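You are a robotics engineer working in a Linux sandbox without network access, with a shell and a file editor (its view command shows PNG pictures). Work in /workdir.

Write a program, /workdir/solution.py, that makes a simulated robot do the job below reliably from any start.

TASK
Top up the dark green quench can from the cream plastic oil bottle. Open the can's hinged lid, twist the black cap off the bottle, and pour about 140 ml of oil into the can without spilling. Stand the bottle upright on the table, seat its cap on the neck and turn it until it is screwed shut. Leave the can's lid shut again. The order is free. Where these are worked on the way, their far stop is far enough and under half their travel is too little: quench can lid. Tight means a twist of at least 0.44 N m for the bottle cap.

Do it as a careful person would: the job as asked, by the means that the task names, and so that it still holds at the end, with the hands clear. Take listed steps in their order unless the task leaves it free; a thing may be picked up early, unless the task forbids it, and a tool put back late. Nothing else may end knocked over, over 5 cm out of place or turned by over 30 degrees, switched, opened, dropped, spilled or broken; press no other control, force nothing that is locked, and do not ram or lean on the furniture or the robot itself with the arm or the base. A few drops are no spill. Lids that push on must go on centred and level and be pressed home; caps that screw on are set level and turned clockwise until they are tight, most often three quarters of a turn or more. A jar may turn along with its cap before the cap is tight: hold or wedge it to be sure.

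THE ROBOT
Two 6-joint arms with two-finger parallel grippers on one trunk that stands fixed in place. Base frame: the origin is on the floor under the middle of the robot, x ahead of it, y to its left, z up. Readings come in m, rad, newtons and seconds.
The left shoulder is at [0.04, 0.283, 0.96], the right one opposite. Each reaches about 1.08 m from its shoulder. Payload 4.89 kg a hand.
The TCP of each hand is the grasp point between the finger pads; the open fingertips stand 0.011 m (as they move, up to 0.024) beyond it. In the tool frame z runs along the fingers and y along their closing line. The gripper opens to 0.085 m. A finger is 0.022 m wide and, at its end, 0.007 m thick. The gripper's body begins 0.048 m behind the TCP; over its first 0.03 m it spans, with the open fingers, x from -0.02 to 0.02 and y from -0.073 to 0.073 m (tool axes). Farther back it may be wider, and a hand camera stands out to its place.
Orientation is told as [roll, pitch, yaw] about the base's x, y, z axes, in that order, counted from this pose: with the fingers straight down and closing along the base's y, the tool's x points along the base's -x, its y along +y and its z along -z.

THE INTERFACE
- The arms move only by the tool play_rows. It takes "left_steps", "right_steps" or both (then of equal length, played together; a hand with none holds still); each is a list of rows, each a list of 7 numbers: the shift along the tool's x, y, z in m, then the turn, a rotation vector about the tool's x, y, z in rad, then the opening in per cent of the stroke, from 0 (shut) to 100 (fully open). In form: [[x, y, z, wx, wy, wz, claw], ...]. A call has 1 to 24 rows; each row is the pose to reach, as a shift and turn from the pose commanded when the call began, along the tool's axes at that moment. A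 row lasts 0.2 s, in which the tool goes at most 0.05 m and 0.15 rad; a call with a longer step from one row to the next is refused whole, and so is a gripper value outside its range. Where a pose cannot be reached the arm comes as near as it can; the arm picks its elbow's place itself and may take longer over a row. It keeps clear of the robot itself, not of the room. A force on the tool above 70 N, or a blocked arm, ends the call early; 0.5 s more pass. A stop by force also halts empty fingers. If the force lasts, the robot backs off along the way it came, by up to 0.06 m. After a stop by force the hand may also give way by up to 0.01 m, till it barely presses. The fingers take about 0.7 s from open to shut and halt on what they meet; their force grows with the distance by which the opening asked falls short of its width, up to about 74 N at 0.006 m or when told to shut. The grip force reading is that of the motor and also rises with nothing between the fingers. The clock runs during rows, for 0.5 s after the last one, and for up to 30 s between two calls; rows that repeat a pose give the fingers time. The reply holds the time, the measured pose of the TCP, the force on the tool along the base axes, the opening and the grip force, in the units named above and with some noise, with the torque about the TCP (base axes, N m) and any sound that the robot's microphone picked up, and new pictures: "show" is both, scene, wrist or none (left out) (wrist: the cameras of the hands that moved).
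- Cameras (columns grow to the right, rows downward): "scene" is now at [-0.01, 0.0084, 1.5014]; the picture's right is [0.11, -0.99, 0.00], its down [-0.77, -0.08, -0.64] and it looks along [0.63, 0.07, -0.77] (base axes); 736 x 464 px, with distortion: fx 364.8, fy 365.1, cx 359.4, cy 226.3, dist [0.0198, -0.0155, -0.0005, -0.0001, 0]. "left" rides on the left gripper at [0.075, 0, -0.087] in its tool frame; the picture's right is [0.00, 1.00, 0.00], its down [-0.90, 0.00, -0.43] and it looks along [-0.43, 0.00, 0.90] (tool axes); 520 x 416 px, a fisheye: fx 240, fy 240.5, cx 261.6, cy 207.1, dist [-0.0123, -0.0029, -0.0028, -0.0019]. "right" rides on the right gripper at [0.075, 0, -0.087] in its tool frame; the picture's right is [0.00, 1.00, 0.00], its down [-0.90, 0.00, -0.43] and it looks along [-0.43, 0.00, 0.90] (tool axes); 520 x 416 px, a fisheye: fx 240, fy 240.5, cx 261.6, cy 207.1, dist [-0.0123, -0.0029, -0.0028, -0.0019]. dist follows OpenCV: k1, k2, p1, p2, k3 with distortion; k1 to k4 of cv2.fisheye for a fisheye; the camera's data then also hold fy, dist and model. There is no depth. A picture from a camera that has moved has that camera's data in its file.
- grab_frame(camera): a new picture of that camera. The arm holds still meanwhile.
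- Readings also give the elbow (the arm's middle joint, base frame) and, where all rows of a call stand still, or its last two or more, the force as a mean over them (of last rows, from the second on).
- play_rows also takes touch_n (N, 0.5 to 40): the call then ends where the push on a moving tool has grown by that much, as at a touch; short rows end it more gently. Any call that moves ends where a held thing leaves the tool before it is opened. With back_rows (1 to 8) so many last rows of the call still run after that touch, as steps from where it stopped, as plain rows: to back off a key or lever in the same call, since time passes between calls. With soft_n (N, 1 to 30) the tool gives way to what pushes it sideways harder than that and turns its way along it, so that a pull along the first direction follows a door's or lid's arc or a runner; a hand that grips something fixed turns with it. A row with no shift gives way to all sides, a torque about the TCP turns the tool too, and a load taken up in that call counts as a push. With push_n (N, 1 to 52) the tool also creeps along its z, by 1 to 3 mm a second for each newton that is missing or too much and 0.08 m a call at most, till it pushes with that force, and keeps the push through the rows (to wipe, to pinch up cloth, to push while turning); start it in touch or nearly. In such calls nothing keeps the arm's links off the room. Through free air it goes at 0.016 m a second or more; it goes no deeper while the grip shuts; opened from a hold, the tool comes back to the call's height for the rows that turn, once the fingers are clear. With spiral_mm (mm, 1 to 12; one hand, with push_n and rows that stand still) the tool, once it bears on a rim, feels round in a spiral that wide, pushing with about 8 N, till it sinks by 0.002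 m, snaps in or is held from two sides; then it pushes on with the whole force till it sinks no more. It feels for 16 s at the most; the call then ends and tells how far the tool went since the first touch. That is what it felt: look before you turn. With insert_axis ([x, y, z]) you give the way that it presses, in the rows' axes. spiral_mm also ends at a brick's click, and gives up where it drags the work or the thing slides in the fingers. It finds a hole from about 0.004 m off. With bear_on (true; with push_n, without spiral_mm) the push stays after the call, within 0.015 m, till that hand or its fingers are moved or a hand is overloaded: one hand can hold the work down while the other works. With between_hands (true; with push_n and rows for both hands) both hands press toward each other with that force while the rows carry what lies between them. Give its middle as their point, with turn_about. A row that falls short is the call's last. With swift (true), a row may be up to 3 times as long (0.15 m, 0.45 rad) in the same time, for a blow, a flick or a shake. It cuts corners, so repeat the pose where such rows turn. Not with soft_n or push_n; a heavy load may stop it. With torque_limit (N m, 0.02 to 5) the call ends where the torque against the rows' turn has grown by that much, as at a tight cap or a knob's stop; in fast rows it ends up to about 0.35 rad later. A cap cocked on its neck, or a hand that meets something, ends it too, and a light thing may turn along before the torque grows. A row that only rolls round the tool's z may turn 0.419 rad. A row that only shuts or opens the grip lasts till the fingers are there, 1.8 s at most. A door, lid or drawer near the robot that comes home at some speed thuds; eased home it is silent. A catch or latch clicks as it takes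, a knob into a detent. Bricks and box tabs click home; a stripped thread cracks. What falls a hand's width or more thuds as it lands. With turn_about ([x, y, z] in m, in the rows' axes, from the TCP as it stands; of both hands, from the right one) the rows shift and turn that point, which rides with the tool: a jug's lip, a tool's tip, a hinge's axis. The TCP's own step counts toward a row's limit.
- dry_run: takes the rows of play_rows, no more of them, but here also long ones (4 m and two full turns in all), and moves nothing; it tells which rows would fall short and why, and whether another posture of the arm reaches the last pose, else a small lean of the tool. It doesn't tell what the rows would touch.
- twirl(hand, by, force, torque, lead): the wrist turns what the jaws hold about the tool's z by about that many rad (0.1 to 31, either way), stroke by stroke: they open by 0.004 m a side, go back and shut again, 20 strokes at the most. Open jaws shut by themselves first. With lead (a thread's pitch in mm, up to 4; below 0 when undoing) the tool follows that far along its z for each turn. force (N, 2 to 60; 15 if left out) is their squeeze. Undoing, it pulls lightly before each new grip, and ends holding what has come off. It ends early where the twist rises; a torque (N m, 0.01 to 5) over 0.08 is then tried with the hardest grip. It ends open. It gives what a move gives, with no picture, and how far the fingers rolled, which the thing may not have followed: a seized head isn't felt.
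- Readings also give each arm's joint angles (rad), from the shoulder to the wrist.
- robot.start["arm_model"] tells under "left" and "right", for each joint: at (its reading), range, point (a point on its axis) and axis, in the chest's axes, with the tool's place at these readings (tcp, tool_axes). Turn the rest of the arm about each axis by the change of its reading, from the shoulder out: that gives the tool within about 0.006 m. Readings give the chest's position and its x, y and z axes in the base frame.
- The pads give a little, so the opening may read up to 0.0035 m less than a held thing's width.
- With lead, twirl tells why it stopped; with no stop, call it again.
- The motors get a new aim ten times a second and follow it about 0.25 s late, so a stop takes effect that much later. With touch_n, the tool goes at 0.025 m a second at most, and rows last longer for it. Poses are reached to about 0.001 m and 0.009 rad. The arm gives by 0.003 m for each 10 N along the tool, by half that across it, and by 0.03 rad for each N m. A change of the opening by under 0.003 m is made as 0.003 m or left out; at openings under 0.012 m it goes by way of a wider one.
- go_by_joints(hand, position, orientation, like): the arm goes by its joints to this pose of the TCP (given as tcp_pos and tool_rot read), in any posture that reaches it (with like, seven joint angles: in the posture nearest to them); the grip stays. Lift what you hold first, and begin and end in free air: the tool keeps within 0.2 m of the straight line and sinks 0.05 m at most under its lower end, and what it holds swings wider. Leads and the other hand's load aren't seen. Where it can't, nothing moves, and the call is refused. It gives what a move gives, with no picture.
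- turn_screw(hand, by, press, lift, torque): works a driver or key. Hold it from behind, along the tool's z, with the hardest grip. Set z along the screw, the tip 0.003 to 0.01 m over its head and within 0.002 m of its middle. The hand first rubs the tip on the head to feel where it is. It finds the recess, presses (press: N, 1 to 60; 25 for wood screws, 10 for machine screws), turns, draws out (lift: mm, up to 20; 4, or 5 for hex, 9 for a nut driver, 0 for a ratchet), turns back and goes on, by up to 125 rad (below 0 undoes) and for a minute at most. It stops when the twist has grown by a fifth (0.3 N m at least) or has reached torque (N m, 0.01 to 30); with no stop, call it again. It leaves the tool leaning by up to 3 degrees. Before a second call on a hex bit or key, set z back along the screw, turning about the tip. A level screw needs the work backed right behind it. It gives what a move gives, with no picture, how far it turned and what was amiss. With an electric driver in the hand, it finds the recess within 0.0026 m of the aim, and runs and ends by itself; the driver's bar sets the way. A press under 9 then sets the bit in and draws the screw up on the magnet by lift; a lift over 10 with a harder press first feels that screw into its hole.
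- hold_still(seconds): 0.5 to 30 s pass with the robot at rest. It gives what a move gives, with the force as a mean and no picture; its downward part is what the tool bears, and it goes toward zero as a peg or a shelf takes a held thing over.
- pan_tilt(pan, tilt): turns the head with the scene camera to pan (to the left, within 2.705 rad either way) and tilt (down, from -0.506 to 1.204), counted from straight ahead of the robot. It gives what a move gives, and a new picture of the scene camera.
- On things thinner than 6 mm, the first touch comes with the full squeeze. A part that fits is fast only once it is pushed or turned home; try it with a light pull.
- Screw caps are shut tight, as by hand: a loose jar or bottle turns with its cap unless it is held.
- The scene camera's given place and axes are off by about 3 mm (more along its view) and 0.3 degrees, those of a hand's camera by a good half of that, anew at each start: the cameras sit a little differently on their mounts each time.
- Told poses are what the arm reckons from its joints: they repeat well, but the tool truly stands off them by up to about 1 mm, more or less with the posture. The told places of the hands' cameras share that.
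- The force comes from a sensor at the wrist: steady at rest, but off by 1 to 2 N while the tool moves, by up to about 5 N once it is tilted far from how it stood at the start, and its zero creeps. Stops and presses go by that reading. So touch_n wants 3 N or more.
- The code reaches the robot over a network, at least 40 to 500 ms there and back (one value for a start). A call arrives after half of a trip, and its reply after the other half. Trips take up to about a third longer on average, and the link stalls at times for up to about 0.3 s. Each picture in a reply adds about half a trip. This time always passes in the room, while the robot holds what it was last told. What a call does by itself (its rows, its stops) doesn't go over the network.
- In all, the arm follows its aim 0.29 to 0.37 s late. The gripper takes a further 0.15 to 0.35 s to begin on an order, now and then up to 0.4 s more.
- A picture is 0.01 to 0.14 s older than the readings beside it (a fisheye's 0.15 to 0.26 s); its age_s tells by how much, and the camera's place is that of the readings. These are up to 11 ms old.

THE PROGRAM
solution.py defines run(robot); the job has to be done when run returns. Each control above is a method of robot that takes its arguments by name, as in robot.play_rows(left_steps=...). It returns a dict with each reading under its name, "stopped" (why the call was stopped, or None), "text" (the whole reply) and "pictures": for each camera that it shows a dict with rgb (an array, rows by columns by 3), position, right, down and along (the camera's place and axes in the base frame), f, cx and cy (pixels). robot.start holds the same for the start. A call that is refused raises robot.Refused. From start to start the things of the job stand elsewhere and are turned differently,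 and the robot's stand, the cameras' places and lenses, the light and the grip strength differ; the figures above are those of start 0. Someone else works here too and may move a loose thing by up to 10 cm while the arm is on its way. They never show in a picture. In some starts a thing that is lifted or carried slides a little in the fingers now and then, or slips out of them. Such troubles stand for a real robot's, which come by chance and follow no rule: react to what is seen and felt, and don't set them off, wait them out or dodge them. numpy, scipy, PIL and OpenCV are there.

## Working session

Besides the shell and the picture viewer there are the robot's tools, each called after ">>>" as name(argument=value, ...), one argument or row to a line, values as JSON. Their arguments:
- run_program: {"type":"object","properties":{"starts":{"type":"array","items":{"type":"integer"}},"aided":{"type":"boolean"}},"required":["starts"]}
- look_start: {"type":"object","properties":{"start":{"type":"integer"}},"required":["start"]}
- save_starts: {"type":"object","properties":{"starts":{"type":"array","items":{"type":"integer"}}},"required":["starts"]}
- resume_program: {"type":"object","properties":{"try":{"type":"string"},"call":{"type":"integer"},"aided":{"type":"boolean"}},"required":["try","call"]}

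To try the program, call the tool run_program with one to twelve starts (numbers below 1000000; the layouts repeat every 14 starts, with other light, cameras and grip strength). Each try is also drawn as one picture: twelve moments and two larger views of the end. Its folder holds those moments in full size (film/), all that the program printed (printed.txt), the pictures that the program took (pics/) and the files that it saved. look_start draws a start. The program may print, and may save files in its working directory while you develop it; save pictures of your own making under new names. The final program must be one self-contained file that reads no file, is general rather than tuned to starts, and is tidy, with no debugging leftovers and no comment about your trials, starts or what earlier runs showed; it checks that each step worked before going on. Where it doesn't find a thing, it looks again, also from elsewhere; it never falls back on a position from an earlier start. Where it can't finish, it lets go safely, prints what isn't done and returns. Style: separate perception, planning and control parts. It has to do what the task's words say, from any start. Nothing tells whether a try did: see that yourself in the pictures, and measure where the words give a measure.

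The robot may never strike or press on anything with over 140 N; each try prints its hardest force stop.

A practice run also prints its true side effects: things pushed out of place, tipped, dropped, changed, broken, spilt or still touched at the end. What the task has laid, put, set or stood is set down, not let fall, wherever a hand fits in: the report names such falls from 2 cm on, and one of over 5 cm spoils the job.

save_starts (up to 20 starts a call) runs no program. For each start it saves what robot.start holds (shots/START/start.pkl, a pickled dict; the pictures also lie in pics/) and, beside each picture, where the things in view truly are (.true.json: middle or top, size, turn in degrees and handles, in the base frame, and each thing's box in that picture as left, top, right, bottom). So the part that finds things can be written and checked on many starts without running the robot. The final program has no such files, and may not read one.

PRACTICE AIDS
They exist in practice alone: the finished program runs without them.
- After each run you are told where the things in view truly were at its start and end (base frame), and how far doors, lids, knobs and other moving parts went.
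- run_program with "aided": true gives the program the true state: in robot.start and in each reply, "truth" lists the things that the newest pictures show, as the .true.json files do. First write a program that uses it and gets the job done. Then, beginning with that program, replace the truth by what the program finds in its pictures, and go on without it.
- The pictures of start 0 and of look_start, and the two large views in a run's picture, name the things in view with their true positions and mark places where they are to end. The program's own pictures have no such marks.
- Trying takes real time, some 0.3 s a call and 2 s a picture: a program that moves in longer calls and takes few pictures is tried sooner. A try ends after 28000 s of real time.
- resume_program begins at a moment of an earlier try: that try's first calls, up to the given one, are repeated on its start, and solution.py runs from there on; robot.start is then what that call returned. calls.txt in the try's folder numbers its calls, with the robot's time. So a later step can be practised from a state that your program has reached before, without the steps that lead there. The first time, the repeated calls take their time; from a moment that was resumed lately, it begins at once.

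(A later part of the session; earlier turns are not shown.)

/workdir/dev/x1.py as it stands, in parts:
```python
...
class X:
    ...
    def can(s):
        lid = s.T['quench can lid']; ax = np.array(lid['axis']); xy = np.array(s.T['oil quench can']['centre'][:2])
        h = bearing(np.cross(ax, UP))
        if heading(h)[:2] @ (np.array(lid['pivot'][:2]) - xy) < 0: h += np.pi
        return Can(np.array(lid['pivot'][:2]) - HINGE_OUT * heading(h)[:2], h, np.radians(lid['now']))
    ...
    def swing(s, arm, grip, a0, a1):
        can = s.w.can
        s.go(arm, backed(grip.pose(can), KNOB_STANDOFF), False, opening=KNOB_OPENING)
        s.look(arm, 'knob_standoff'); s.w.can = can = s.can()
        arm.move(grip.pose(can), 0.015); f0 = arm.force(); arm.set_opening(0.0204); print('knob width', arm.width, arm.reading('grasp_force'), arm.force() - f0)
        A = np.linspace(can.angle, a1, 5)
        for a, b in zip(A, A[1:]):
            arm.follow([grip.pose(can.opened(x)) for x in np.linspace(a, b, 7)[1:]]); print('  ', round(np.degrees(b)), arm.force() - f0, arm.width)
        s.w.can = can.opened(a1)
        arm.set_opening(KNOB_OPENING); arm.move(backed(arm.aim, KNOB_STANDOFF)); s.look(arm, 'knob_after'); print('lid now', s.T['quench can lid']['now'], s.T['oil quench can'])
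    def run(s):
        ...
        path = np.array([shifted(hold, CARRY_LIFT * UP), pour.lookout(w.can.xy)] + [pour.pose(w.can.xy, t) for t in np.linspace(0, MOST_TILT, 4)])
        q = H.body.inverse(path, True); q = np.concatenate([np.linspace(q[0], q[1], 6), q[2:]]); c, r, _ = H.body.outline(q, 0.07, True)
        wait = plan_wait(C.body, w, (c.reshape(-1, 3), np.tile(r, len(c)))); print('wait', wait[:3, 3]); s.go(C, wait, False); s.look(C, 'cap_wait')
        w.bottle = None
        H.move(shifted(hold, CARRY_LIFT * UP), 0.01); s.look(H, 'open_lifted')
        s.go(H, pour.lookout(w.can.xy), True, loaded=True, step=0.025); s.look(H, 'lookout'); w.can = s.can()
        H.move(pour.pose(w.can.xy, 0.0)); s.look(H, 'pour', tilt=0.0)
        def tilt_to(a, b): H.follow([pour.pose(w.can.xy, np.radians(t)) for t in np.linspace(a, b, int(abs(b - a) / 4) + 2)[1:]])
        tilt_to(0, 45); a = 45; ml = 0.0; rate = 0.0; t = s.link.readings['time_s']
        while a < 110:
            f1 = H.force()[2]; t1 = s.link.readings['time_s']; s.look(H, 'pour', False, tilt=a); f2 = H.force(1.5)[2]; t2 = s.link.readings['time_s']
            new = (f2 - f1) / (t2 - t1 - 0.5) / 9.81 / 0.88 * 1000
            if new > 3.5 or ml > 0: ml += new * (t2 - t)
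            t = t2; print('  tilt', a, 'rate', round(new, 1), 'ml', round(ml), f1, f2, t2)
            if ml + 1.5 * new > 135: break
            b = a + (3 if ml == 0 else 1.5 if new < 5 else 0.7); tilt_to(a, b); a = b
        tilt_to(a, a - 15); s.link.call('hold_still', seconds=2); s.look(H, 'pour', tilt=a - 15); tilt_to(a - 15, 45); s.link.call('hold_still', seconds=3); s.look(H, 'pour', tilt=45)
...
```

>>> run_program(
  starts=[1],
  aided=true,
)

```text
start 1: the program ran to its end; ended at 434 s after 233 calls; force stops 0; side effects: none; picture: runs/011_start1/film.png
truly, at the start (base frame, m): quench can lid middle [0.792, -0.243, 0.976], turned to -0.0 degrees (shut 0.0, open 105.0); quenching oil bottle middle [0.67, 0.146, 0.889], turned -51.0 degrees; oil quench can middle [0.792, -0.245, 0.88], turned -170.0 degrees; welding table top [0.823, 0.01, 0.79], turned -90.0 degrees; bottle cap middle [0.67, 0.146, 0.983], turned -51.0 degrees
truly, at the end (base frame, m): quench can lid middle [0.792, -0.243, 0.976], turned to -0.0 degrees (shut 0.0, open 105.0); quenching oil bottle middle [0.671, 0.146, 0.889], turned -59.0 degrees; oil quench can middle [0.792, -0.245, 0.88], turned -170.0 degrees; welding table top [0.823, 0.01, 0.79], turned -90.0 degrees
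truly, parts that move: quench can lid turns from 0 (shut) to 105 (open) degrees: -0 at the start, -0 to 105 on the way, -0 at the end
 tilt 57 rate -2.9 ml 0 -3.12 -3.18 197.0
  tilt 60 rate 1.9 ml 0 -3.36 -3.32 202.6
  tilt 63 rate 1.0 ml 0 -3.52 -3.5 208.1
  tilt 66 rate -1.4 ml 0 -3.34 -3.37 213.7
  tilt 69 rate 1.4 ml 0 -3.37 -3.34 219.2
  tilt 72 rate -0.5 ml 0 -3.59 -3.6 224.8
  tilt 75 rate -0.9 ml 0 -3.19 -3.21 230.4
  tilt 78 rate -2.8 ml 0 -3.33 -3.39 235.9
  tilt 81 rate 8.2 ml 45 -3.06 -2.89 241.4
  tilt 81.7 rate 3.2 ml 63 -3.11 -3.04 247.0
  tilt 83.2 rate 3.2 ml 81 -2.99 -2.92 252.6
  tilt 84.7 rate 3.7 ml 102 -3.02 -2.94 258.1
  tilt 86.2 rate 4.8 ml 128 -2.61 -2.51 263.6
   [play_rows] ['time_s: 297.2', "stopped in row 15 (right hand): the force on the tool changed by as much as was asked; the commanded pose now lies on the row's line, as far along as the tool got"]
stopped in row 15 (right hand): the force on the tool changed by as much as was asked; the commanded pose now lies on the row's line, as far along as the tool got [0.6707 0.1464 0.8905] [0.67  0.146 0.89 ]
{'name': 'quenching oil bottle', 'centre': [0.671, 0.146, 0.889], 'size': [0.07, 0.07, 0.198], 'yaw': -52.0, 'tilt': 0, 'foot_top_z': [0.79, 0.988]} {'name': 'bottle cap', 'centre': [0.71, 0.083, 1.039], 'size': [0.036, 0.036, 0.016], 'yaw': 84.0, 'tilt': 0, 'foot_top_z': [1.031, 1.048]} [0.7101 0.0836 1.0554]
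{'name': 'bottle cap', 'centre': [0.671, 0.146, 1.003], 'size': [0.036, 0.036, 0.016], 'yaw': 129.0, 'tilt': 0, 'foot_top_z': [0.995, 1.011]}
None [-0.0008  0.001  -0.0048] [0.14 0.7  3.63]
{'name': 'bottle cap', 'centre': [0.671, 0.146, 0.987], 'size': [0.036, 0.036, 0.016], 'yaw': 128.0, 'tilt': 0, 'foot_top_z': [0.978, 0.995]}
   [twirl] ['time_s: 361.3', 'fingers rolled: 4.433', 'strokes: 4', 'stopped: the twist at the wrist rose to the torque asked for']
[0.6724 0.1469 1.    ] 0.052
{'name': 'bottle cap', 'centre': [0.672, 0.147, 0.984], 'size': [0.036, 0.036, 0.016], 'yaw': -148.0, 'tilt': 0, 'foot_top_z': [0.976, 0.992]} {'name': 'quenching oil bottle', 'centre': [0.672, 0.146, 0.889], 'size': [0.07, 0.07, 0.198], 'yaw': -59.0, 'tilt': 0, 'foot_top_z': [0.79, 0.989]}
   [go_by_joints] ['time_s: 389.9']
lid 105.00000000000001
knob width 0.0216 8.3 [ 1.17 -0.13  0.03]
   79 [ 0.02 -0.18 -0.41] 0.0216
   53 [ 2.22 -0.26 -1.51] 0.0216
   26 [ 3.25 -1.06 -1.41] 0.0216
   [play_rows] ['time_s: 422.2', 'heard: thud']
   0 [ 3.63 -3.65 -1.22] 0.0216
lid now -0.0 {'name': 'oil quench can', 'centre': [0.792, -0.245, 0.88], 'size': [0.12, 0.12, 0.18], 'yaw': -170.0, 'tilt': 0, 'foot_top_z': [0.79, 0.97]}
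```

```bash
cd /workdir; cat runs/011_start1/printed.txt | cut -c1-250 | head -50; ls runs/011_start1
```

```text
KnobGrip(twist=np.float64(-3.141592653589793), lean_shut=np.float64(0.0), lean_open=np.float64(1.7016960206944713), widest=np.float64(1.8064157758141313))
knob width 0.0216 9.1 [0.15 0.09 0.02]
   26 [-0.83  2.1   0.16] 0.0216
   52 [-0.03  1.7   0.83] 0.0216
   78 [-0.21  0.86  0.39] 0.0216
   104 [0.18 0.55 0.38] 0.0216
lid now 105.0 {'name': 'oil quench can', 'centre': [0.792, -0.245, 0.88], 'size': [0.12, 0.12, 0.18], 'yaw': -170.0, 'tilt': 0, 'foot_top_z': [0.79, 0.97]}
holder right 0.7853981633974483 [0.67  0.146] 0.6981317007977318 Pour(facing=np.float64(0.3490658503988659), sense=np.float64(1.0))
   [go_by_joints] ['time_s: 53.8']
bottle 0.0688
cap [0.671 0.146] [0.67  0.146 0.89 ]
cap 0.0355 [-0.14  0.47  0.34]
   [twirl] ['time_s: 126.6', 'fingers rolled: -5.76', 'strokes: 3', 'stopped: it has come off its thread and is still held']
off [0.6716 0.1459 1.0074] [0.218 0.428 0.    1.395 1.824 1.567 2.618] 0.0355
wait [0.922  0.2105 0.87  ]
  tilt 45 rate 0.5 ml 0 -3.16 -3.15 174.8
  tilt 48 rate 0.9 ml 0 -3.43 -3.41 180.4
  tilt 51 rate -0.5 ml 0 -3.52 -3.53 185.9
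  tilt 54 rate 0.9 ml 0 -3.2 -3.18 191.5
  tilt 57 rate -2.9 ml 0 -3.12 -3.18 197.0
  tilt 60 rate 1.9 ml 0 -3.36 -3.32 202.6
  tilt 63 rate 1.0 ml 0 -3.52 -3.5 208.1
  tilt 66 rate -1.4 ml 0 -3.34 -3.37 213.7
  tilt 69 rate 1.4 ml 0 -3.37 -3.34 219.2
  tilt 72 rate -0.5 ml 0 -3.59 -3.6 224.8
  tilt 75 rate -0.9 ml 0 -3.19 -3.21 230.4
  tilt 78 rate -2.8 ml 0 -3.33 -3.39 235.9
  tilt 81 rate 8.2 ml 45 -3.06 -2.89 241.4
  tilt 81.7 rate 3.2 ml 63 -3.11 -3.04 247.0
  tilt 83.2 rate 3.2 ml 81 -2.99 -2.92 252.6
  tilt 84.7 rate 3.7 ml 102 -3.02 -2.94 258.1
  tilt 86.2 rate 4.8 ml 128 -2.61 -2.51 263.6
   [play_rows] ['time_s: 297.2', "stopped in row 15 (right hand): the force on the tool changed by as much as was asked; the commanded pose now lies on the row's line, as far along as the tool got"]
stopped in row 15 (right hand): the force on the tool changed by as much as was asked; the commanded pose now lies on the row's line, as far along as the tool got [0.6707 0.1464 0.8905] [0.67  0.146 0.89 ]
{'name': 'quenching oil bottle', 'centre': [0.671, 0.146, 0.889], 'size': [0.07, 0.07, 0.198], 'yaw': -52.0, 'tilt': 0, 'foot_top_z': [0.79, 0.988]} {'name': 'bottle cap', 'centre': [0.71, 0.083, 1.039], 'size': [0.036, 0.036, 0.016], 'yaw': 84.0, 't
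{'name': 'bottle cap', 'centre': [0.671, 0.146, 1.003], 'size': [0.036, 0.036, 0.016], 'yaw': 129.0, 'tilt': 0, 'foot_top_z': [0.995, 1.011]}
None [-0.0008  0.001  -0.0048] [0.14 0.7  3.63]
{'name': 'bottle cap', 'centre': [0.671, 0.146, 0.987], 'size': [0.036, 0.036, 0.016], 'yaw': 128.0, 'tilt': 0, 'foot_top_z': [0.978, 0.995]}
   [twirl] ['time_s: 361.3', 'fingers rolled: 4.433', 'strokes: 4', 'stopped: the twist at the wrist rose to the torque asked for']
[0.6724 0.1469 1.    ] 0.052
{'name': 'bottle cap', 'centre': [0.672, 0.147, 0.984], 'size': [0.036, 0.036, 0.016], 'yaw': -148.0, 'tilt': 0, 'foot_top_z': [0.976, 0.992]} {'name': 'quenching oil bottle', 'centre': [0.672, 0.146, 0.889], 'size': [0.07, 0.07, 0.198], 'yaw': -59.0
   [go_by_joints] ['time_s: 389.9']
lid 105.00000000000001
knob width 0.0216 8.3 [ 1.17 -0.13  0.03]
   79 [ 0.02 -0.18 -0.41] 0.0216
   53 [ 2.22 -0.26 -1.51] 0.0216
   26 [ 3.25 -1.06 -1.41] 0.0216
   [play_rows] ['time_s: 422.2', 'heard: thud']
   0 [ 3.63 -3.65 -1.22] 0.0216
lid now -0.0 {'name': 'oil quench can', 'centre': [0.792, -0.245, 0.88], 'size': [0.12, 0.12, 0.18], 'yaw': -170.0, 'tilt': 0, 'foot_top_z': [0.79, 0.97]}
calls.txt
film
film.png
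pics
printed.txt
saved.pkl
solution.py
```

View /workdir/runs/011_start1/film.png

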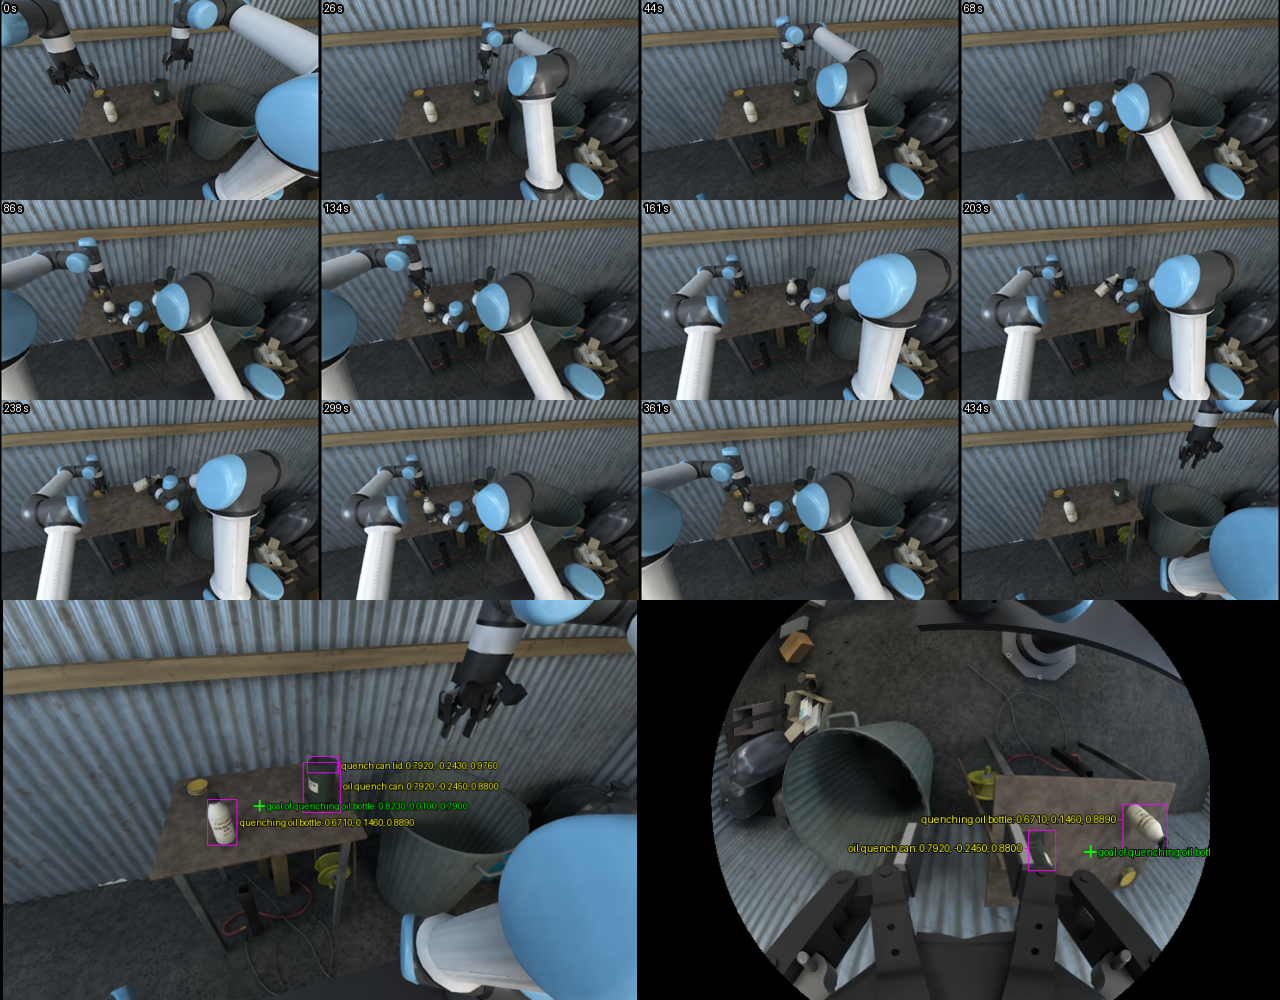

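```bash
cd /workdir; python3 - <<'E'
s=open('dev/x1.py').read()
s=s.replace("A = np.linspace(can.angle, a1, 5)","A = np.linspace(can.angle, a1, 5) if a1 > 0 else np.append(np.linspace(can.angle, 0.1, 4), 0.0)")
s=s.replace("tilt_to(0, 45); a = 45","tilt_to(0, 51); a = 51")
open('dev/x1.py','w').write(s)
E
cat src/[a-d]_*.py dev/x1.py > solution.py
```

```text
(no output)
```

>>> run_program(
  starts=[0,2,3,4,5,6,7,8],
  aided=true,
)

```text
start 0: the program ran to its end; ended at 370 s after 231 calls; force stops 0; side effects: none; picture: runs/012_start0/film.png
truly, at the start (base frame, m): quench can lid middle [0.589, -0.124, 0.976], turned to -0.0 degrees (shut 0.0, open 105.0); quenching oil bottle middle [0.659, 0.325, 0.889], turned -168.0 degrees; oil quench can middle [0.59, -0.126, 0.88], turned -156.0 degrees; welding table top [0.773, 0.01, 0.79], turned -90.0 degrees; bottle cap middle [0.659, 0.325, 0.983], turned -168.0 degrees
truly, at the end (base frame, m): quench can lid middle [0.589, -0.124, 0.976], turned to -0.0 degrees (shut 0.0, open 105.0); quenching oil bottle middle [0.658, 0.325, 0.889], turned -164.0 degrees; oil quench can middle [0.59, -0.126, 0.88], turned -156.0 degrees; welding table top [0.773, 0.01, 0.79], turned -90.0 degrees; bottle cap middle [0.658, 0.325, 0.984], turned -52.0 degrees
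truly, parts that move: quench can lid turns from 0 (shut) to 105 (open) degrees: -0 at the start, -0 to 105 on the way, -0 at the end
  tilt 81 rate 1.4 ml 0 -5.4 -5.38 191.4
  tilt 84 rate 10.9 ml 46 -5.09 -4.93 195.6
  tilt 84.7 rate 4.8 ml 66 -4.71 -4.64 199.8
  tilt 86.2 rate 6.8 ml 94 -4.68 -4.58 204.0
  tilt 86.9 rate 4.5 ml 113 -4.44 -4.37 208.2
  tilt 88.4 rate 5.5 ml 136 -4.37 -4.29 212.3
   [play_rows] ['time_s: 242.7', "stopped in row 15 (right hand): the force on the tool changed by as much as was asked; the commanded pose now lies on the row's line, as far along as the tool got"]
stopped in row 15 (right hand): the force on the tool changed by as much as was asked; the commanded pose now lies on the row's line, as far along as the tool got [0.6571 0.3255 0.892 ] [0.659 0.325 0.89 ]
{'name': 'quenching oil bottle', 'centre': [0.66, 0.326, 0.889], 'size': [0.07, 0.07, 0.198], 'yaw': -162.0, 'tilt': 1, 'foot_top_z': [0.79, 0.989]} {'name': 'bottle cap', 'centre': [0.715, 0.276, 1.038], 'size': [0.036, 0.036, 0.016], 'yaw': -33.0, 'tilt': 0, 'foot_top_z': [1.03, 1.046]} [0.715  0.2758 1.0535]
{'name': 'bottle cap', 'centre': [0.66, 0.326, 1.004], 'size': [0.036, 0.036, 0.016], 'yaw': 11.0, 'tilt': 1, 'foot_top_z': [0.996, 1.013]}
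   [play_rows] ['time_s: 266.3', "stopped in row 7 (left hand): the force on the tool changed by as much as was asked; the commanded pose now lies on the row's line, as far along as the tool got"]
stopped in row 7 (left hand): the force on the tool changed by as much as was asked; the commanded pose now lies on the row's line, as far along as the tool got [ 0.0011 -0.0004  0.0043] [-0.05  0.04  0.71]
{'name': 'bottle cap', 'centre': [0.66, 0.326, 0.996], 'size': [0.036, 0.036, 0.016], 'yaw': 11.0, 'tilt': 1, 'foot_top_z': [0.988, 1.005]}
   [twirl] ['time_s: 309.1', 'fingers rolled: 7.138', 'strokes: 5', 'stopped: the twist at the wrist rose to the torque asked for']
[0.6604 0.326  1.0078] 0.052
{'name': 'bottle cap', 'centre': [0.66, 0.326, 0.984], 'size': [0.036, 0.036, 0.016], 'yaw': -52.0, 'tilt': 0, 'foot_top_z': [0.976, 0.992]} {'name': 'quenching oil bottle', 'centre': [0.659, 0.325, 0.889], 'size': [0.07, 0.07, 0.198], 'yaw': -164.0, 'tilt': 0, 'foot_top_z': [0.79, 0.989]}
   [go_by_joints] ['time_s: 332.8']
lid 105.00000000000001
knob width 0.0216 9.4 [1.6  0.14 0.59]
   72 [1.05 0.17 0.81] 0.0216
   39 [-1.13 -1.18 -1.46] 0.0216
   6 [ 1.93 -3.14 -1.7 ] 0.0216
   0 [-0.46 -2.54 -0.81] 0.0216
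lid now -0.0 {'name': 'oil quench can', 'centre': [0.59, -0.126, 0.88], 'size': [0.12, 0.12, 0.18], 'yaw': -156.0, 'tilt': 0, 'foot_top_z': [0.79, 0.97]}

start 2: the program ran to its end; ended at 482 s after 251 calls; force stops 0; side effects: none; picture: runs/012_start2/film.png
truly, at the start (base frame, m): quench can lid middle [0.806, -0.159, 0.976], turned to -0.0 degrees (shut 0.0, open 105.0); quenching oil bottle middle [0.786, 0.111, 0.889], turned 83.0 degrees; oil quench can middle [0.804, -0.159, 0.88], turned 70.0 degrees; welding table top [0.822, -0.083, 0.79], turned -45.0 degrees
truly, at the end (base frame, m): quench can lid middle [0.806, -0.16, 0.976], turned to -0.0 degrees (shut 0.0, open 105.0); quenching oil bottle middle [0.72, 0.067, 0.889], turned 114.0 degrees; oil quench can middle [0.804, -0.159, 0.88], turned 70.0 degrees; welding table top [0.822, -0.083, 0.79], turned -45.0 degrees
truly, parts that move: quench can lid turns from 0 (shut) to 105 (open) degrees: -0 at the start, -0 to 105 on the way, -0 at the end
 225.3
  tilt 60 rate -0.5 ml 0 -4.04 -4.05 230.8
  tilt 63 rate -0.9 ml 0 -3.95 -3.97 236.3
  tilt 66 rate 0.5 ml 0 -3.8 -3.79 241.7
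  tilt 69 rate -1.9 ml 0 -3.8 -3.84 247.3
  tilt 72 rate 1.0 ml 0 -3.77 -3.75 252.7
  tilt 75 rate 0.5 ml 0 -3.92 -3.91 258.1
  tilt 78 rate -1.0 ml 0 -3.67 -3.69 263.6
  tilt 81 rate 1.5 ml 0 -3.84 -3.81 268.9
  tilt 84 rate 1.9 ml 0 -3.76 -3.72 274.6
  tilt 87 rate 9.2 ml 50 -3.65 -3.46 280.1
  tilt 87.7 rate 4.2 ml 73 -2.94 -2.85 285.6
  tilt 89.2 rate 7.7 ml 115 -3.04 -2.88 291.0
  tilt 89.9 rate 2.8 ml 131 -2.68 -2.62 296.6
  tilt 91.4 rate 3.9 ml 152 -2.56 -2.48 302.1
   [play_rows] ['time_s: 339.4', "stopped in row 4 (right hand): the force on the tool changed by as much as was asked; the commanded pose now lies on the row's line, as far along as the tool got"]
stopped in row 4 (right hand): the force on the tool changed by as much as was asked; the commanded pose now lies on the row's line, as far along as the tool got [0.7185 0.0678 0.9135] [0.7193 0.0676 0.89  ]
{'name': 'quenching oil bottle', 'centre': [0.72, 0.067, 0.889], 'size': [0.07, 0.07, 0.198], 'yaw': 114.0, 'tilt': 0, 'foot_top_z': [0.79, 0.988]} {'name': 'bottle cap', 'centre': [0.754, 0.001, 1.041], 'size': [0.036, 0.036, 0.016], 'yaw': -112.0, 'tilt': 0, 'foot_top_z': [1.033, 1.049]} [0.7536 0.0009 1.054 ]
{'name': 'bottle cap', 'centre': [0.72, 0.067, 1.006], 'size': [0.036, 0.036, 0.016], 'yaw': -68.0, 'tilt': 0, 'foot_top_z': [0.998, 1.014]}
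None [ 0.0007 -0.0005 -0.0076] [ 0.33  0.64 -0.43]
{'name': 'bottle cap', 'centre': [0.72, 0.067, 0.987], 'size': [0.036, 0.036, 0.016], 'yaw': -68.0, 'tilt': 0, 'foot_top_z': [0.978, 0.995]}
   [twirl] ['time_s: 403.9', 'fingers rolled: 4.765', 'strokes: 4', 'stopped: the twist at the wrist rose to the torque asked for']
[0.7203 0.0674 0.9974] 0.0516
{'name': 'bottle cap', 'centre': [0.72, 0.067, 0.984], 'size': [0.036, 0.036, 0.016], 'yaw': 22.0, 'tilt': 0, 'foot_top_z': [0.975, 0.992]} {'name': 'quenching oil bottle', 'centre': [0.72, 0.067, 0.889], 'size': [0.07, 0.07, 0.198], 'yaw': 114.0, 'tilt': 0, 'foot_top_z': [0.79, 0.988]}
   [go_by_joints] ['time_s: 432.6']
lid 105.00000000000001
knob width 0.0216 6.3 [-0.58 -0.86 -0.07]
   72 [-0.12  0.13 -0.57] 0.0216
   39 [-2.67  0.44 -4.25] 0.0216
   6 [-6.79 -0.51 -3.05] 0.0216
   0 [-6.3  -0.58 -2.1 ] 0.0216
lid now -0.0 {'name': 'oil quench can', 'centre': [0.804, -0.159, 0.88], 'size': [0.12, 0.12, 0.18], 'yaw': 70.0, 'tilt': 0, 'foot_top_z': [0.79, 0.97]}

start 3: the program crashed; ended at 393 s after 213 calls; force stops 0; side effects: none; picture: runs/012_start3/film.png
truly, at the start (base frame, m): quench can lid middle [0.805, -0.194, 0.976], turned to -0.0 degrees (shut 0.0, open 105.0); quenching oil bottle middle [0.709, 0.07, 0.889], turned 27.0 degrees; oil quench can middle [0.807, -0.194, 0.88], turned -87.0 degrees; welding table top [0.723, 0.06, 0.79], turned -90.0 degrees
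truly, at the end (base frame, m): quench can lid middle [0.884, -0.19, 1.032], turned to 105.0 degrees (shut 0.0, open 105.0); quenching oil bottle middle [0.709, 0.069, 0.889], turned 20.0 degrees; oil quench can middle [0.807, -0.194, 0.88], turned -87.0 degrees; welding table top [0.723, 0.06, 0.79], turned -90.0 degrees; bottle cap middle [0.709, 0.069, 0.983], turned -70.0 degrees
truly, parts that move: quench can lid turns from 0 (shut) to 105 (open) degrees: -0 at the start, -0 to 105 on the way, 105 at the end
.2 rate 3.4 ml 99 -5.87 -5.8 257.1
  tilt 90.7 rate 7.2 ml 138 -5.82 -5.67 262.5
   [play_rows] ['time_s: 294.6', "stopped in row 15 (right hand): the force on the tool changed by as much as was asked; the commanded pose now lies on the row's line, as far along as the tool got"]
stopped in row 15 (right hand): the force on the tool changed by as much as was asked; the commanded pose now lies on the row's line, as far along as the tool got [0.7097 0.0697 0.8903] [0.709 0.07  0.89 ]
{'name': 'quenching oil bottle', 'centre': [0.71, 0.071, 0.889], 'size': [0.07, 0.07, 0.198], 'yaw': 26.0, 'tilt': 0, 'foot_top_z': [0.79, 0.988]} {'name': 'bottle cap', 'centre': [0.744, 0.003, 1.038], 'size': [0.036, 0.036, 0.016], 'yaw': 163.0, 'tilt': 0, 'foot_top_z': [1.03, 1.047]} [0.7443 0.004  1.0546]
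{'name': 'bottle cap', 'centre': [0.71, 0.071, 1.003], 'size': [0.036, 0.036, 0.016], 'yaw': -153.0, 'tilt': 0, 'foot_top_z': [0.995, 1.011]}
None [ 0.0007  0.0015 -0.0052] [-0.38  0.31  3.43]
{'name': 'bottle cap', 'centre': [0.711, 0.071, 0.986], 'size': [0.036, 0.036, 0.016], 'yaw': -153.0, 'tilt': 0, 'foot_top_z': [0.978, 0.995]}
   [twirl] ['time_s: 357.2', 'fingers rolled: 4.835', 'strokes: 4', 'stopped: the twist at the wrist rose to the torque asked for']
[0.7102 0.0713 1.0001] 0.0518
{'name': 'bottle cap', 'centre': [0.71, 0.071, 0.984], 'size': [0.036, 0.036, 0.016], 'yaw': -70.0, 'tilt': 1, 'foot_top_z': [0.975, 0.992]} {'name': 'quenching oil bottle', 'centre': [0.709, 0.071, 0.889], 'size': [0.07, 0.07, 0.198], 'yaw': 20.0, 'tilt': 1, 'foot_top_z': [0.79, 0.989]}
   [go_by_joints] ['time_s: 384.7']
lid 105.00000000000001
Traceback (most recent call last):
  File "solution.py", line 992, in run
    try: X(robot).run()
         ~~~~~~~~~~~~^^
  File "solution.py", line 988, in run
    grip, _ = plan_swing(R.body, w, w.can.angle)
              ~~~~~~~~~~^^^^^^^^^^^^^^^^^^^^^^^^
  File "solution.py", line 599, in plan_swing
    best, value = choose(body.path_ease(path, False, worlds, KNOB_OPENING), cost, "swing the lid")
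                  ~~~~~~^^^^^^^^^^^^^^^^^^^^^^^^^^^^^^^^^^^^^^^^^^^^^^^^^^^^^^^^^^^^^^^^^^^^^^^^^^
  File "solution.py", line 514, in choose
    raise Trouble(f"no clear way to {what}")
<run_path>.Trouble: no clear way to swing the lid

start 4: the program ran to its end; ended at 450 s after 244 calls; force stops 0; side effects: leaning bar was pushed out of place; picture: runs/012_start4/film.png
truly, at the start (base frame, m): quench can lid middle [0.736, -0.297, 0.976], turned to -0.0 degrees (shut 0.0, open 105.0); quenching oil bottle middle [0.708, -0.113, 0.889], turned 161.0 degrees; oil quench can middle [0.736, -0.295, 0.88], turned 11.0 degrees; welding table top [0.723, 0.01, 0.79], turned -90.0 degrees; bottle cap middle [0.708, -0.113, 0.983], turned 161.0 degrees
truly, at the end (base frame, m): quench can lid middle [0.737, -0.297, 0.976], turned to -0.0 degrees (shut 0.0, open 105.0); quenching oil bottle middle [0.65, -0.05, 0.889], turned 165.0 degrees; oil quench can middle [0.736, -0.295, 0.88], turned 11.0 degrees; welding table top [0.723, 0.01, 0.79], turned -90.0 degrees
truly, parts that move: quench can lid turns from 0 (shut) to 105 (open) degrees: -0 at the start, -0 to 105 on the way, -0 at the end
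2.69 -2.67 245.6
  tilt 84 rate 10.1 ml 52 -2.59 -2.39 250.8
  tilt 84.7 rate 6.3 ml 85 -2.35 -2.23 255.9
  tilt 85.4 rate 2.6 ml 98 -2.21 -2.16 261.1
  tilt 86.9 rate 3.2 ml 115 -1.87 -1.81 266.3
  tilt 88.4 rate 6.0 ml 146 -1.77 -1.65 271.5
   [play_rows] ['time_s: 306.8', "stopped in row 15 (right hand): the force on the tool changed by as much as was asked; the commanded pose now lies on the row's line, as far along as the tool got"]
stopped in row 15 (right hand): the force on the tool changed by as much as was asked; the commanded pose now lies on the row's line, as far along as the tool got [ 0.6492 -0.0501  0.8908] [ 0.6491 -0.0508  0.89  ]
{'name': 'quenching oil bottle', 'centre': [0.65, -0.05, 0.889], 'size': [0.07, 0.07, 0.198], 'yaw': 165.0, 'tilt': 0, 'foot_top_z': [0.79, 0.988]} {'name': 'bottle cap', 'centre': [0.67, -0.122, 1.038], 'size': [0.036, 0.036, 0.016], 'yaw': -59.0, 'tilt': 1, 'foot_top_z': [1.029, 1.046]} [ 0.6703 -0.1218  1.0542]
{'name': 'bottle cap', 'centre': [0.649, -0.049, 1.004], 'size': [0.036, 0.036, 0.016], 'yaw': -14.0, 'tilt': 0, 'foot_top_z': [0.995, 1.012]}
   [play_rows] ['time_s: 336.0', "stopped in row 8 (left hand): the force on the tool changed by as much as was asked; the commanded pose now lies on the row's line, as far along as the tool got"]
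stopped in row 8 (left hand): the force on the tool changed by as much as was asked; the commanded pose now lies on the row's line, as far along as the tool got [-0.0001  0.0015  0.0038] [-0.31  1.48  0.35]
{'name': 'bottle cap', 'centre': [0.649, -0.049, 0.996], 'size': [0.036, 0.036, 0.016], 'yaw': -14.0, 'tilt': 1, 'foot_top_z': [0.988, 1.004]}
   [twirl] ['time_s: 379.6', 'fingers rolled: 7.069', 'strokes: 5', 'stopped: the twist at the wrist rose to the torque asked for']
[ 0.6505 -0.0507  1.0083] 0.052
{'name': 'bottle cap', 'centre': [0.65, -0.05, 0.984], 'size': [0.036, 0.036, 0.016], 'yaw': -75.0, 'tilt': 0, 'foot_top_z': [0.976, 0.992]} {'name': 'quenching oil bottle', 'centre': [0.65, -0.05, 0.889], 'size': [0.07, 0.07, 0.198], 'yaw': 165.0, 'tilt': 0, 'foot_top_z': [0.79, 0.988]}
   [go_by_joints] ['time_s: 407.0']
lid 105.00000000000001
knob width 0.0216 6.3 [ 0.24  0.33 -0.01]
   72 [-0.01  0.08 -3.27] 0.0216
   39 [-0.8   2.71 -4.92] 0.0216
   6 [-1.18  5.81 -3.07] 0.0216
   0 [-0.9   4.55 -1.66] 0.0216
lid now -0.0 {'name': 'oil quench can', 'centre': [0.736, -0.295, 0.88], 'size': [0.12, 0.12, 0.18], 'yaw': 11.0, 'tilt': 0, 'foot_top_z': [0.79, 0.97]}

start 5: the program crashed; ended at 396 s after 212 calls; force stops 0; side effects: none; picture: runs/012_start5/film.png
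truly, at the start (base frame, m): quench can lid middle [0.734, -0.261, 0.976], turned to -0.0 degrees (shut 0.0, open 105.0); quenching oil bottle middle [0.519, 0.108, 0.889], turned 33.0 degrees; oil quench can middle [0.735, -0.263, 0.88], turned -163.0 degrees; welding table top [0.723, 0.01, 0.79], turned -90.0 degrees; bottle cap middle [0.519, 0.108, 0.983], turned 33.0 degrees
truly, at the end (base frame, m): quench can lid middle [0.757, -0.337, 1.032], turned to 105.0 degrees (shut 0.0, open 105.0); quenching oil bottle middle [0.519, 0.109, 0.889], turned 34.0 degrees; oil quench can middle [0.735, -0.263, 0.88], turned -163.0 degrees; welding table top [0.723, 0.01, 0.79], turned -90.0 degrees; bottle cap middle [0.519, 0.109, 0.983], turned -57.0 degrees
truly, parts that move: quench can lid turns from 0 (shut) to 105 (open) degrees: -0 at the start, -0 to 105 on the way, 105 at the end
top_z': [0.995, 1.011]}
   [play_rows] ['time_s: 338.8', "stopped in row 10 (left hand): the force on the tool changed by as much as was asked; the commanded pose now lies on the row's line, as far along as the tool got"]
stopped in row 10 (left hand): the force on the tool changed by as much as was asked; the commanded pose now lies on the row's line, as far along as the tool got [ 0.0016 -0.0006 -0.0048] [-0.05 -0.72 -0.6 ]
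{'name': 'bottle cap', 'centre': [0.519, 0.11, 0.987], 'size': [0.036, 0.036, 0.016], 'yaw': -147.0, 'tilt': 0, 'foot_top_z': [0.978, 0.995]}
   [twirl] ['time_s: 371.6', 'fingers rolled: 4.416', 'strokes: 4', 'stopped: the twist at the wrist rose to the torque asked for']
[0.5194 0.1097 1.0012] 0.052
{'name': 'bottle cap', 'centre': [0.519, 0.11, 0.984], 'size': [0.036, 0.036, 0.016], 'yaw': -57.0, 'tilt': 0, 'foot_top_z': [0.975, 0.992]} {'name': 'quenching oil bottle', 'centre': [0.519, 0.11, 0.889], 'size': [0.07, 0.07, 0.198], 'yaw': 34.0, 'tilt': 0, 'foot_top_z': [0.79, 0.988]}
Traceback (most recent call last):
  File "solution.py", line 992, in run
    try: X(robot).run()
         ~~~~~~~~~~~~^^
  File "solution.py", line 986, in run
    H.set_opening(FULL_OPENING); H.move(backed(hold, BOTTLE_STANDOFF)); s.look(H, 'bottle_left'); s.rest(H)
                                                                                                  ~~~~~~^^^
  File "solution.py", line 901, in rest
    def rest(s, arm): s.go(arm, rest_pose(arm.body, arm.flipped), arm.flipped)
                      ~~~~^^^^^^^^^^^^^^^^^^^^^^^^^^^^^^^^^^^^^^^^^^^^^^^^^^^^
  File "solution.py", line 900, in go
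    def go(s, arm, goal, flipped, **kw): arm.travel(goal, flipped, replace(s.w, spheres=s.other(arm).spheres()), **kw)
                                         ~~~~~~~~~~^^^^^^^^^^^^^^^^^^^^^^^^^^^^^^^^^^^^^^^^^^^^^^^^^^^^^^^^^^^^^^^^^^^
  File "solution.py", line 848, in travel
    self.follow(list(poses[np.searchsorted(covered, marks) + 1]) + [goal], opening)
    ~~~~~~~~~~~^^^^^^^^^^^^^^^^^^^^^^^^^^^^^^^^^^^^^^^^^^^^^^^^^^^^^^^^^^^^^^^^^^^^
  File "solution.py", line 807, in follow
    raise Trouble(f"the {self.side} arm did not get there ({stopped or 'it fell short'})")
<run_path>.Trouble: the right arm did not get there (it fell short)

start 6: the program ran to its end; ended at 488 s after 235 calls; force stops 0; side effects: none; picture: runs/012_start6/film.png
truly, at the start (base frame, m): quench can lid middle [0.889, -0.145, 0.976], turned to -0.0 degrees (shut 0.0, open 105.0); quenching oil bottle middle [0.542, 0.04, 0.889], turned -13.0 degrees; oil quench can middle [0.891, -0.146, 0.88], turned -131.0 degrees; welding table top [0.773, -0.04, 0.79], turned -90.0 degrees; bottle cap middle [0.542, 0.04, 0.983], turned -13.0 degrees
truly, at the end (base frame, m): quench can lid middle [0.889, -0.145, 0.976], turned to -0.0 degrees (shut 0.0, open 105.0); quenching oil bottle middle [0.543, 0.041, 0.889], turned -12.0 degrees; oil quench can middle [0.891, -0.146, 0.88], turned -131.0 degrees; welding table top [0.773, -0.04, 0.79], turned -90.0 degrees
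truly, parts that move: quench can lid turns from 0 (shut) to 105 (open) degrees: -0 at the start, -0 to 105 on the way, -0 at the end
rate 2.6 ml 0 -4.66 -4.6 273.4
  tilt 87 rate 8.3 ml 50 -3.9 -3.7 279.5
  tilt 87.7 rate 3.2 ml 70 -3.76 -3.68 285.7
  tilt 89.2 rate 4.8 ml 100 -3.64 -3.52 291.8
  tilt 90.7 rate 5.4 ml 132 -3.68 -3.55 297.8
   [play_rows] ['time_s: 333.1', "stopped in row 15 (right hand): the force on the tool changed by as much as was asked; the commanded pose now lies on the row's line, as far along as the tool got"]
stopped in row 15 (right hand): the force on the tool changed by as much as was asked; the commanded pose now lies on the row's line, as far along as the tool got [0.5433 0.0395 0.8906] [0.542 0.04  0.89 ]
{'name': 'quenching oil bottle', 'centre': [0.543, 0.041, 0.889], 'size': [0.07, 0.07, 0.198], 'yaw': -12.0, 'tilt': 0, 'foot_top_z': [0.79, 0.989]} {'name': 'bottle cap', 'centre': [0.567, -0.03, 1.037], 'size': [0.036, 0.036, 0.016], 'yaw': 121.0, 'tilt': 0, 'foot_top_z': [1.029, 1.045]} [ 0.5668 -0.0308  1.053 ]
{'name': 'bottle cap', 'centre': [0.543, 0.042, 1.004], 'size': [0.036, 0.036, 0.016], 'yaw': 166.0, 'tilt': 0, 'foot_top_z': [0.995, 1.012]}
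   [play_rows] ['time_s: 368.4', "stopped in row 11 (left hand): the force on the tool changed by as much as was asked; the commanded pose now lies on the row's line, as far along as the tool got"]
stopped in row 11 (left hand): the force on the tool changed by as much as was asked; the commanded pose now lies on the row's line, as far along as the tool got [-0.0005  0.0011 -0.005 ] [ 0.   -0.23  0.39]
{'name': 'bottle cap', 'centre': [0.543, 0.041, 0.987], 'size': [0.036, 0.036, 0.016], 'yaw': 166.0, 'tilt': 0, 'foot_top_z': [0.978, 0.995]}
   [twirl] ['time_s: 400.9', 'fingers rolled: 4.398', 'strokes: 4', 'stopped: the twist at the wrist rose to the torque asked for']
[0.5427 0.0407 1.0008] 0.0519
{'name': 'bottle cap', 'centre': [0.543, 0.041, 0.984], 'size': [0.036, 0.036, 0.016], 'yaw': -103.0, 'tilt': 0, 'foot_top_z': [0.976, 0.992]} {'name': 'quenching oil bottle', 'centre': [0.543, 0.041, 0.889], 'size': [0.07, 0.07, 0.198], 'yaw': -12.0, 'tilt': 0, 'foot_top_z': [0.79, 0.988]}
   [go_by_joints] ['time_s: 430.9']
lid 105.00000000000001
knob width 0.0215 7.4 [2.03 0.12 2.26]
   72 [1.96 1.59 0.51] 0.0215
   39 [ 2.51  1.92 -1.6 ] 0.0215
   6 [5.16 2.07 0.38] 0.0215
   [play_rows] ['time_s: 475.8', 'heard: thud']
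   0 [ 1.88 -0.5   0.19] 0.0215
lid now -0.0 {'name': 'oil quench can', 'centre': [0.891, -0.146, 0.88], 'size': [0.12, 0.12, 0.18], 'yaw': -131.0, 'tilt': 0, 'foot_top_z': [0.79, 0.97]}

start 7: the program ran to its end; ended at 408 s after 238 calls; force stops 0; side effects: none; picture: runs/012_start7/film.png
truly, at the start (base frame, m): quench can lid middle [0.829, -0.263, 0.976], turned to -0.0 degrees (shut 0.0, open 105.0); quenching oil bottle middle [0.701, 0.049, 0.889], turned -127.0 degrees; oil quench can middle [0.831, -0.262, 0.88], turned -70.0 degrees; welding table top [0.822, -0.24, 0.79], turned -90.0 degrees; bottle cap middle [0.701, 0.049, 0.983], turned -127.0 degrees
truly, at the end (base frame, m): quench can lid middle [0.829, -0.263, 0.976], turned to -0.0 degrees (shut 0.0, open 105.0); quenching oil bottle middle [0.702, 0.05, 0.889], turned -130.0 degrees; oil quench can middle [0.831, -0.262, 0.88], turned -70.0 degrees; welding table top [0.822, -0.24, 0.79], turned -90.0 degrees
truly, parts that move: quench can lid turns from 0 (shut) to 105 (open) degrees: -0 at the start, -0 to 98.5 on the way, -0 at the end

  tilt 81 rate 1.2 ml 0 -1.28 -1.26 219.9
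  tilt 84 rate 11.6 ml 52 -0.84 -0.65 224.4
  tilt 84.7 rate 5.8 ml 79 -1.3 -1.2 229.0
  tilt 85.4 rate 3.0 ml 92 -0.63 -0.58 233.5
  tilt 86.9 rate 1.2 ml 98 -0.41 -0.39 238.1
  tilt 88.4 rate 6.7 ml 129 -0.39 -0.28 242.7
   [play_rows] ['time_s: 275.4', "stopped in row 15 (right hand): the force on the tool changed by as much as was asked; the commanded pose now lies on the row's line, as far along as the tool got"]
stopped in row 15 (right hand): the force on the tool changed by as much as was asked; the commanded pose now lies on the row's line, as far along as the tool got [0.7011 0.0503 0.8919] [0.701 0.049 0.89 ]
{'name': 'quenching oil bottle', 'centre': [0.701, 0.049, 0.889], 'size': [0.07, 0.07, 0.198], 'yaw': -127.0, 'tilt': 0, 'foot_top_z': [0.79, 0.988]} {'name': 'bottle cap', 'centre': [0.734, -0.019, 1.039], 'size': [0.036, 0.036, 0.016], 'yaw': 11.0, 'tilt': 1, 'foot_top_z': [1.031, 1.047]} [ 0.7339 -0.0183  1.0546]
{'name': 'bottle cap', 'centre': [0.702, 0.048, 1.003], 'size': [0.036, 0.036, 0.016], 'yaw': 56.0, 'tilt': 0, 'foot_top_z': [0.995, 1.011]}
   [play_rows] ['time_s: 302.2', "stopped in row 10 (left hand): the force on the tool changed by as much as was asked; the commanded pose now lies on the row's line, as far along as the tool got"]
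stopped in row 10 (left hand): the force on the tool changed by as much as was asked; the commanded pose now lies on the row's line, as far along as the tool got [ 0.0016 -0.0017 -0.0047] [-0.52 -0.31  0.44]
{'name': 'bottle cap', 'centre': [0.701, 0.049, 0.987], 'size': [0.036, 0.036, 0.016], 'yaw': 56.0, 'tilt': 0, 'foot_top_z': [0.978, 0.995]}
   [twirl] ['time_s: 334.0', 'fingers rolled: 4.765', 'strokes: 4', 'stopped: the twist at the wrist rose to the torque asked for']
[0.7012 0.05   1.0001] 0.0518
{'name': 'bottle cap', 'centre': [0.702, 0.05, 0.984], 'size': [0.036, 0.036, 0.016], 'yaw': 142.0, 'tilt': 0, 'foot_top_z': [0.976, 0.992]} {'name': 'quenching oil bottle', 'centre': [0.702, 0.05, 0.889], 'size': [0.07, 0.07, 0.198], 'yaw': -130.0, 'tilt': 0, 'foot_top_z': [0.79, 0.988]}
   [go_by_joints] ['time_s: 358.9']
lid 98.5
knob width 0.0216 8.4 [ 0.13 -0.2   0.07]
   68 [ 1.1  -0.35  0.2 ] 0.0216
   37 [ 1.49  0.39 -2.04] 0.0216
   6 [ 4.83 -0.39 -2.04] 0.0216
   0 [ 3.2   1.54 -0.74] 0.0216
lid now -0.0 {'name': 'oil quench can', 'centre': [0.831, -0.262, 0.88], 'size': [0.12, 0.12, 0.18], 'yaw': -70.0, 'tilt': 0, 'foot_top_z': [0.79, 0.97]}

start 8: the program ran to its end; ended at 413 s after 237 calls; force stops 0; side effects: none; picture: runs/012_start8/film.png
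truly, at the start (base frame, m): quench can lid middle [0.579, -0.275, 0.976], turned to -0.0 degrees (shut 0.0, open 105.0); quenching oil bottle middle [0.543, -0.001, 0.889], turned 134.0 degrees; oil quench can middle [0.579, -0.277, 0.88], turned 178.0 degrees; welding table top [0.723, -0.04, 0.79], turned -90.0 degrees; bottle cap middle [0.543, -0.001, 0.983], turned 134.0 degrees
truly, at the end (base frame, m): quench can lid middle [0.579, -0.275, 0.976], turned to -0.0 degrees (shut 0.0, open 105.0); quenching oil bottle middle [0.543, 0.0, 0.889], turned 144.0 degrees; oil quench can middle [0.579, -0.277, 0.88], turned 178.0 degrees; welding table top [0.723, -0.04, 0.79], turned -90.0 degrees
truly, parts that move: quench can lid turns from 0 (shut) to 105 (open) degrees: -0 at the start, -0 to 105 on the way, -0 at the end
5 ml 28 -0.32 -0.22 225.7
  tilt 87.7 rate 6.1 ml 58 0.31 0.42 230.7
  tilt 88.4 rate 4.4 ml 80 0.49 0.57 235.7
  tilt 89.9 rate 2.1 ml 91 0.48 0.52 240.8
  tilt 91.4 rate 6.3 ml 122 0.62 0.74 245.8
  tilt 92.10000000000001 rate 2.2 ml 133 0.8 0.84 250.8
   [play_rows] ['time_s: 281.6', "stopped in row 15 (right hand): the force on the tool changed by as much as was asked; the commanded pose now lies on the row's line, as far along as the tool got"]
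stopped in row 15 (right hand): the force on the tool changed by as much as was asked; the commanded pose now lies on the row's line, as far along as the tool got [ 0.5417 -0.0016  0.8908] [ 0.543 -0.001  0.89 ]
{'name': 'quenching oil bottle', 'centre': [0.543, 0.0, 0.889], 'size': [0.07, 0.07, 0.198], 'yaw': 143.0, 'tilt': 0, 'foot_top_z': [0.79, 0.988]} {'name': 'bottle cap', 'centre': [0.564, -0.073, 1.038], 'size': [0.036, 0.036, 0.016], 'yaw': -94.0, 'tilt': 0, 'foot_top_z': [1.03, 1.046]} [ 0.564  -0.0723  1.0544]
{'name': 'bottle cap', 'centre': [0.543, 0.0, 1.003], 'size': [0.036, 0.036, 0.016], 'yaw': -49.0, 'tilt': 1, 'foot_top_z': [0.995, 1.011]}
   [play_rows] ['time_s: 310.9', "stopped in row 10 (left hand): the force on the tool changed by as much as was asked; the commanded pose now lies on the row's line, as far along as the tool got"]
stopped in row 10 (left hand): the force on the tool changed by as much as was asked; the commanded pose now lies on the row's line, as far along as the tool got [ 0.0005  0.0007 -0.005 ] [0.07 0.17 0.17]
{'name': 'bottle cap', 'centre': [0.543, 0.0, 0.987], 'size': [0.036, 0.036, 0.016], 'yaw': -49.0, 'tilt': 0, 'foot_top_z': [0.978, 0.995]}
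   [twirl] ['time_s: 344.3', 'fingers rolled: 4.782', 'strokes: 4', 'stopped: the twist at the wrist rose to the torque asked for']
[ 0.5435 -0.0003  1.0005] 0.0522
{'name': 'bottle cap', 'centre': [0.543, 0.0, 0.984], 'size': [0.036, 0.036, 0.016], 'yaw': 41.0, 'tilt': 0, 'foot_top_z': [0.975, 0.992]} {'name': 'quenching oil bottle', 'centre': [0.543, 0.0, 0.889], 'size': [0.07, 0.07, 0.198], 'yaw': 144.0, 'tilt': 0, 'foot_top_z': [0.79, 0.988]}
   [go_by_joints] ['time_s: 370.9']
lid 105.00000000000001
knob width 0.0215 6.8 [ 0.88 -0.36  0.52]
   72 [ 3.32 -0.82 -0.95] 0.0215
   39 [ 5.68 -1.38 -2.49] 0.0215
   6 [ 6.06 -4.53 -1.6 ] 0.0215
   0 [ 4.03 -2.34 -0.69] 0.0215
lid now -0.0 {'name': 'oil quench can', 'centre': [0.579, -0.277, 0.88], 'size': [0.12, 0.12, 0.18], 'yaw': 178.0, 'tilt': 0, 'foot_top_z': [0.79, 0.97]}
```

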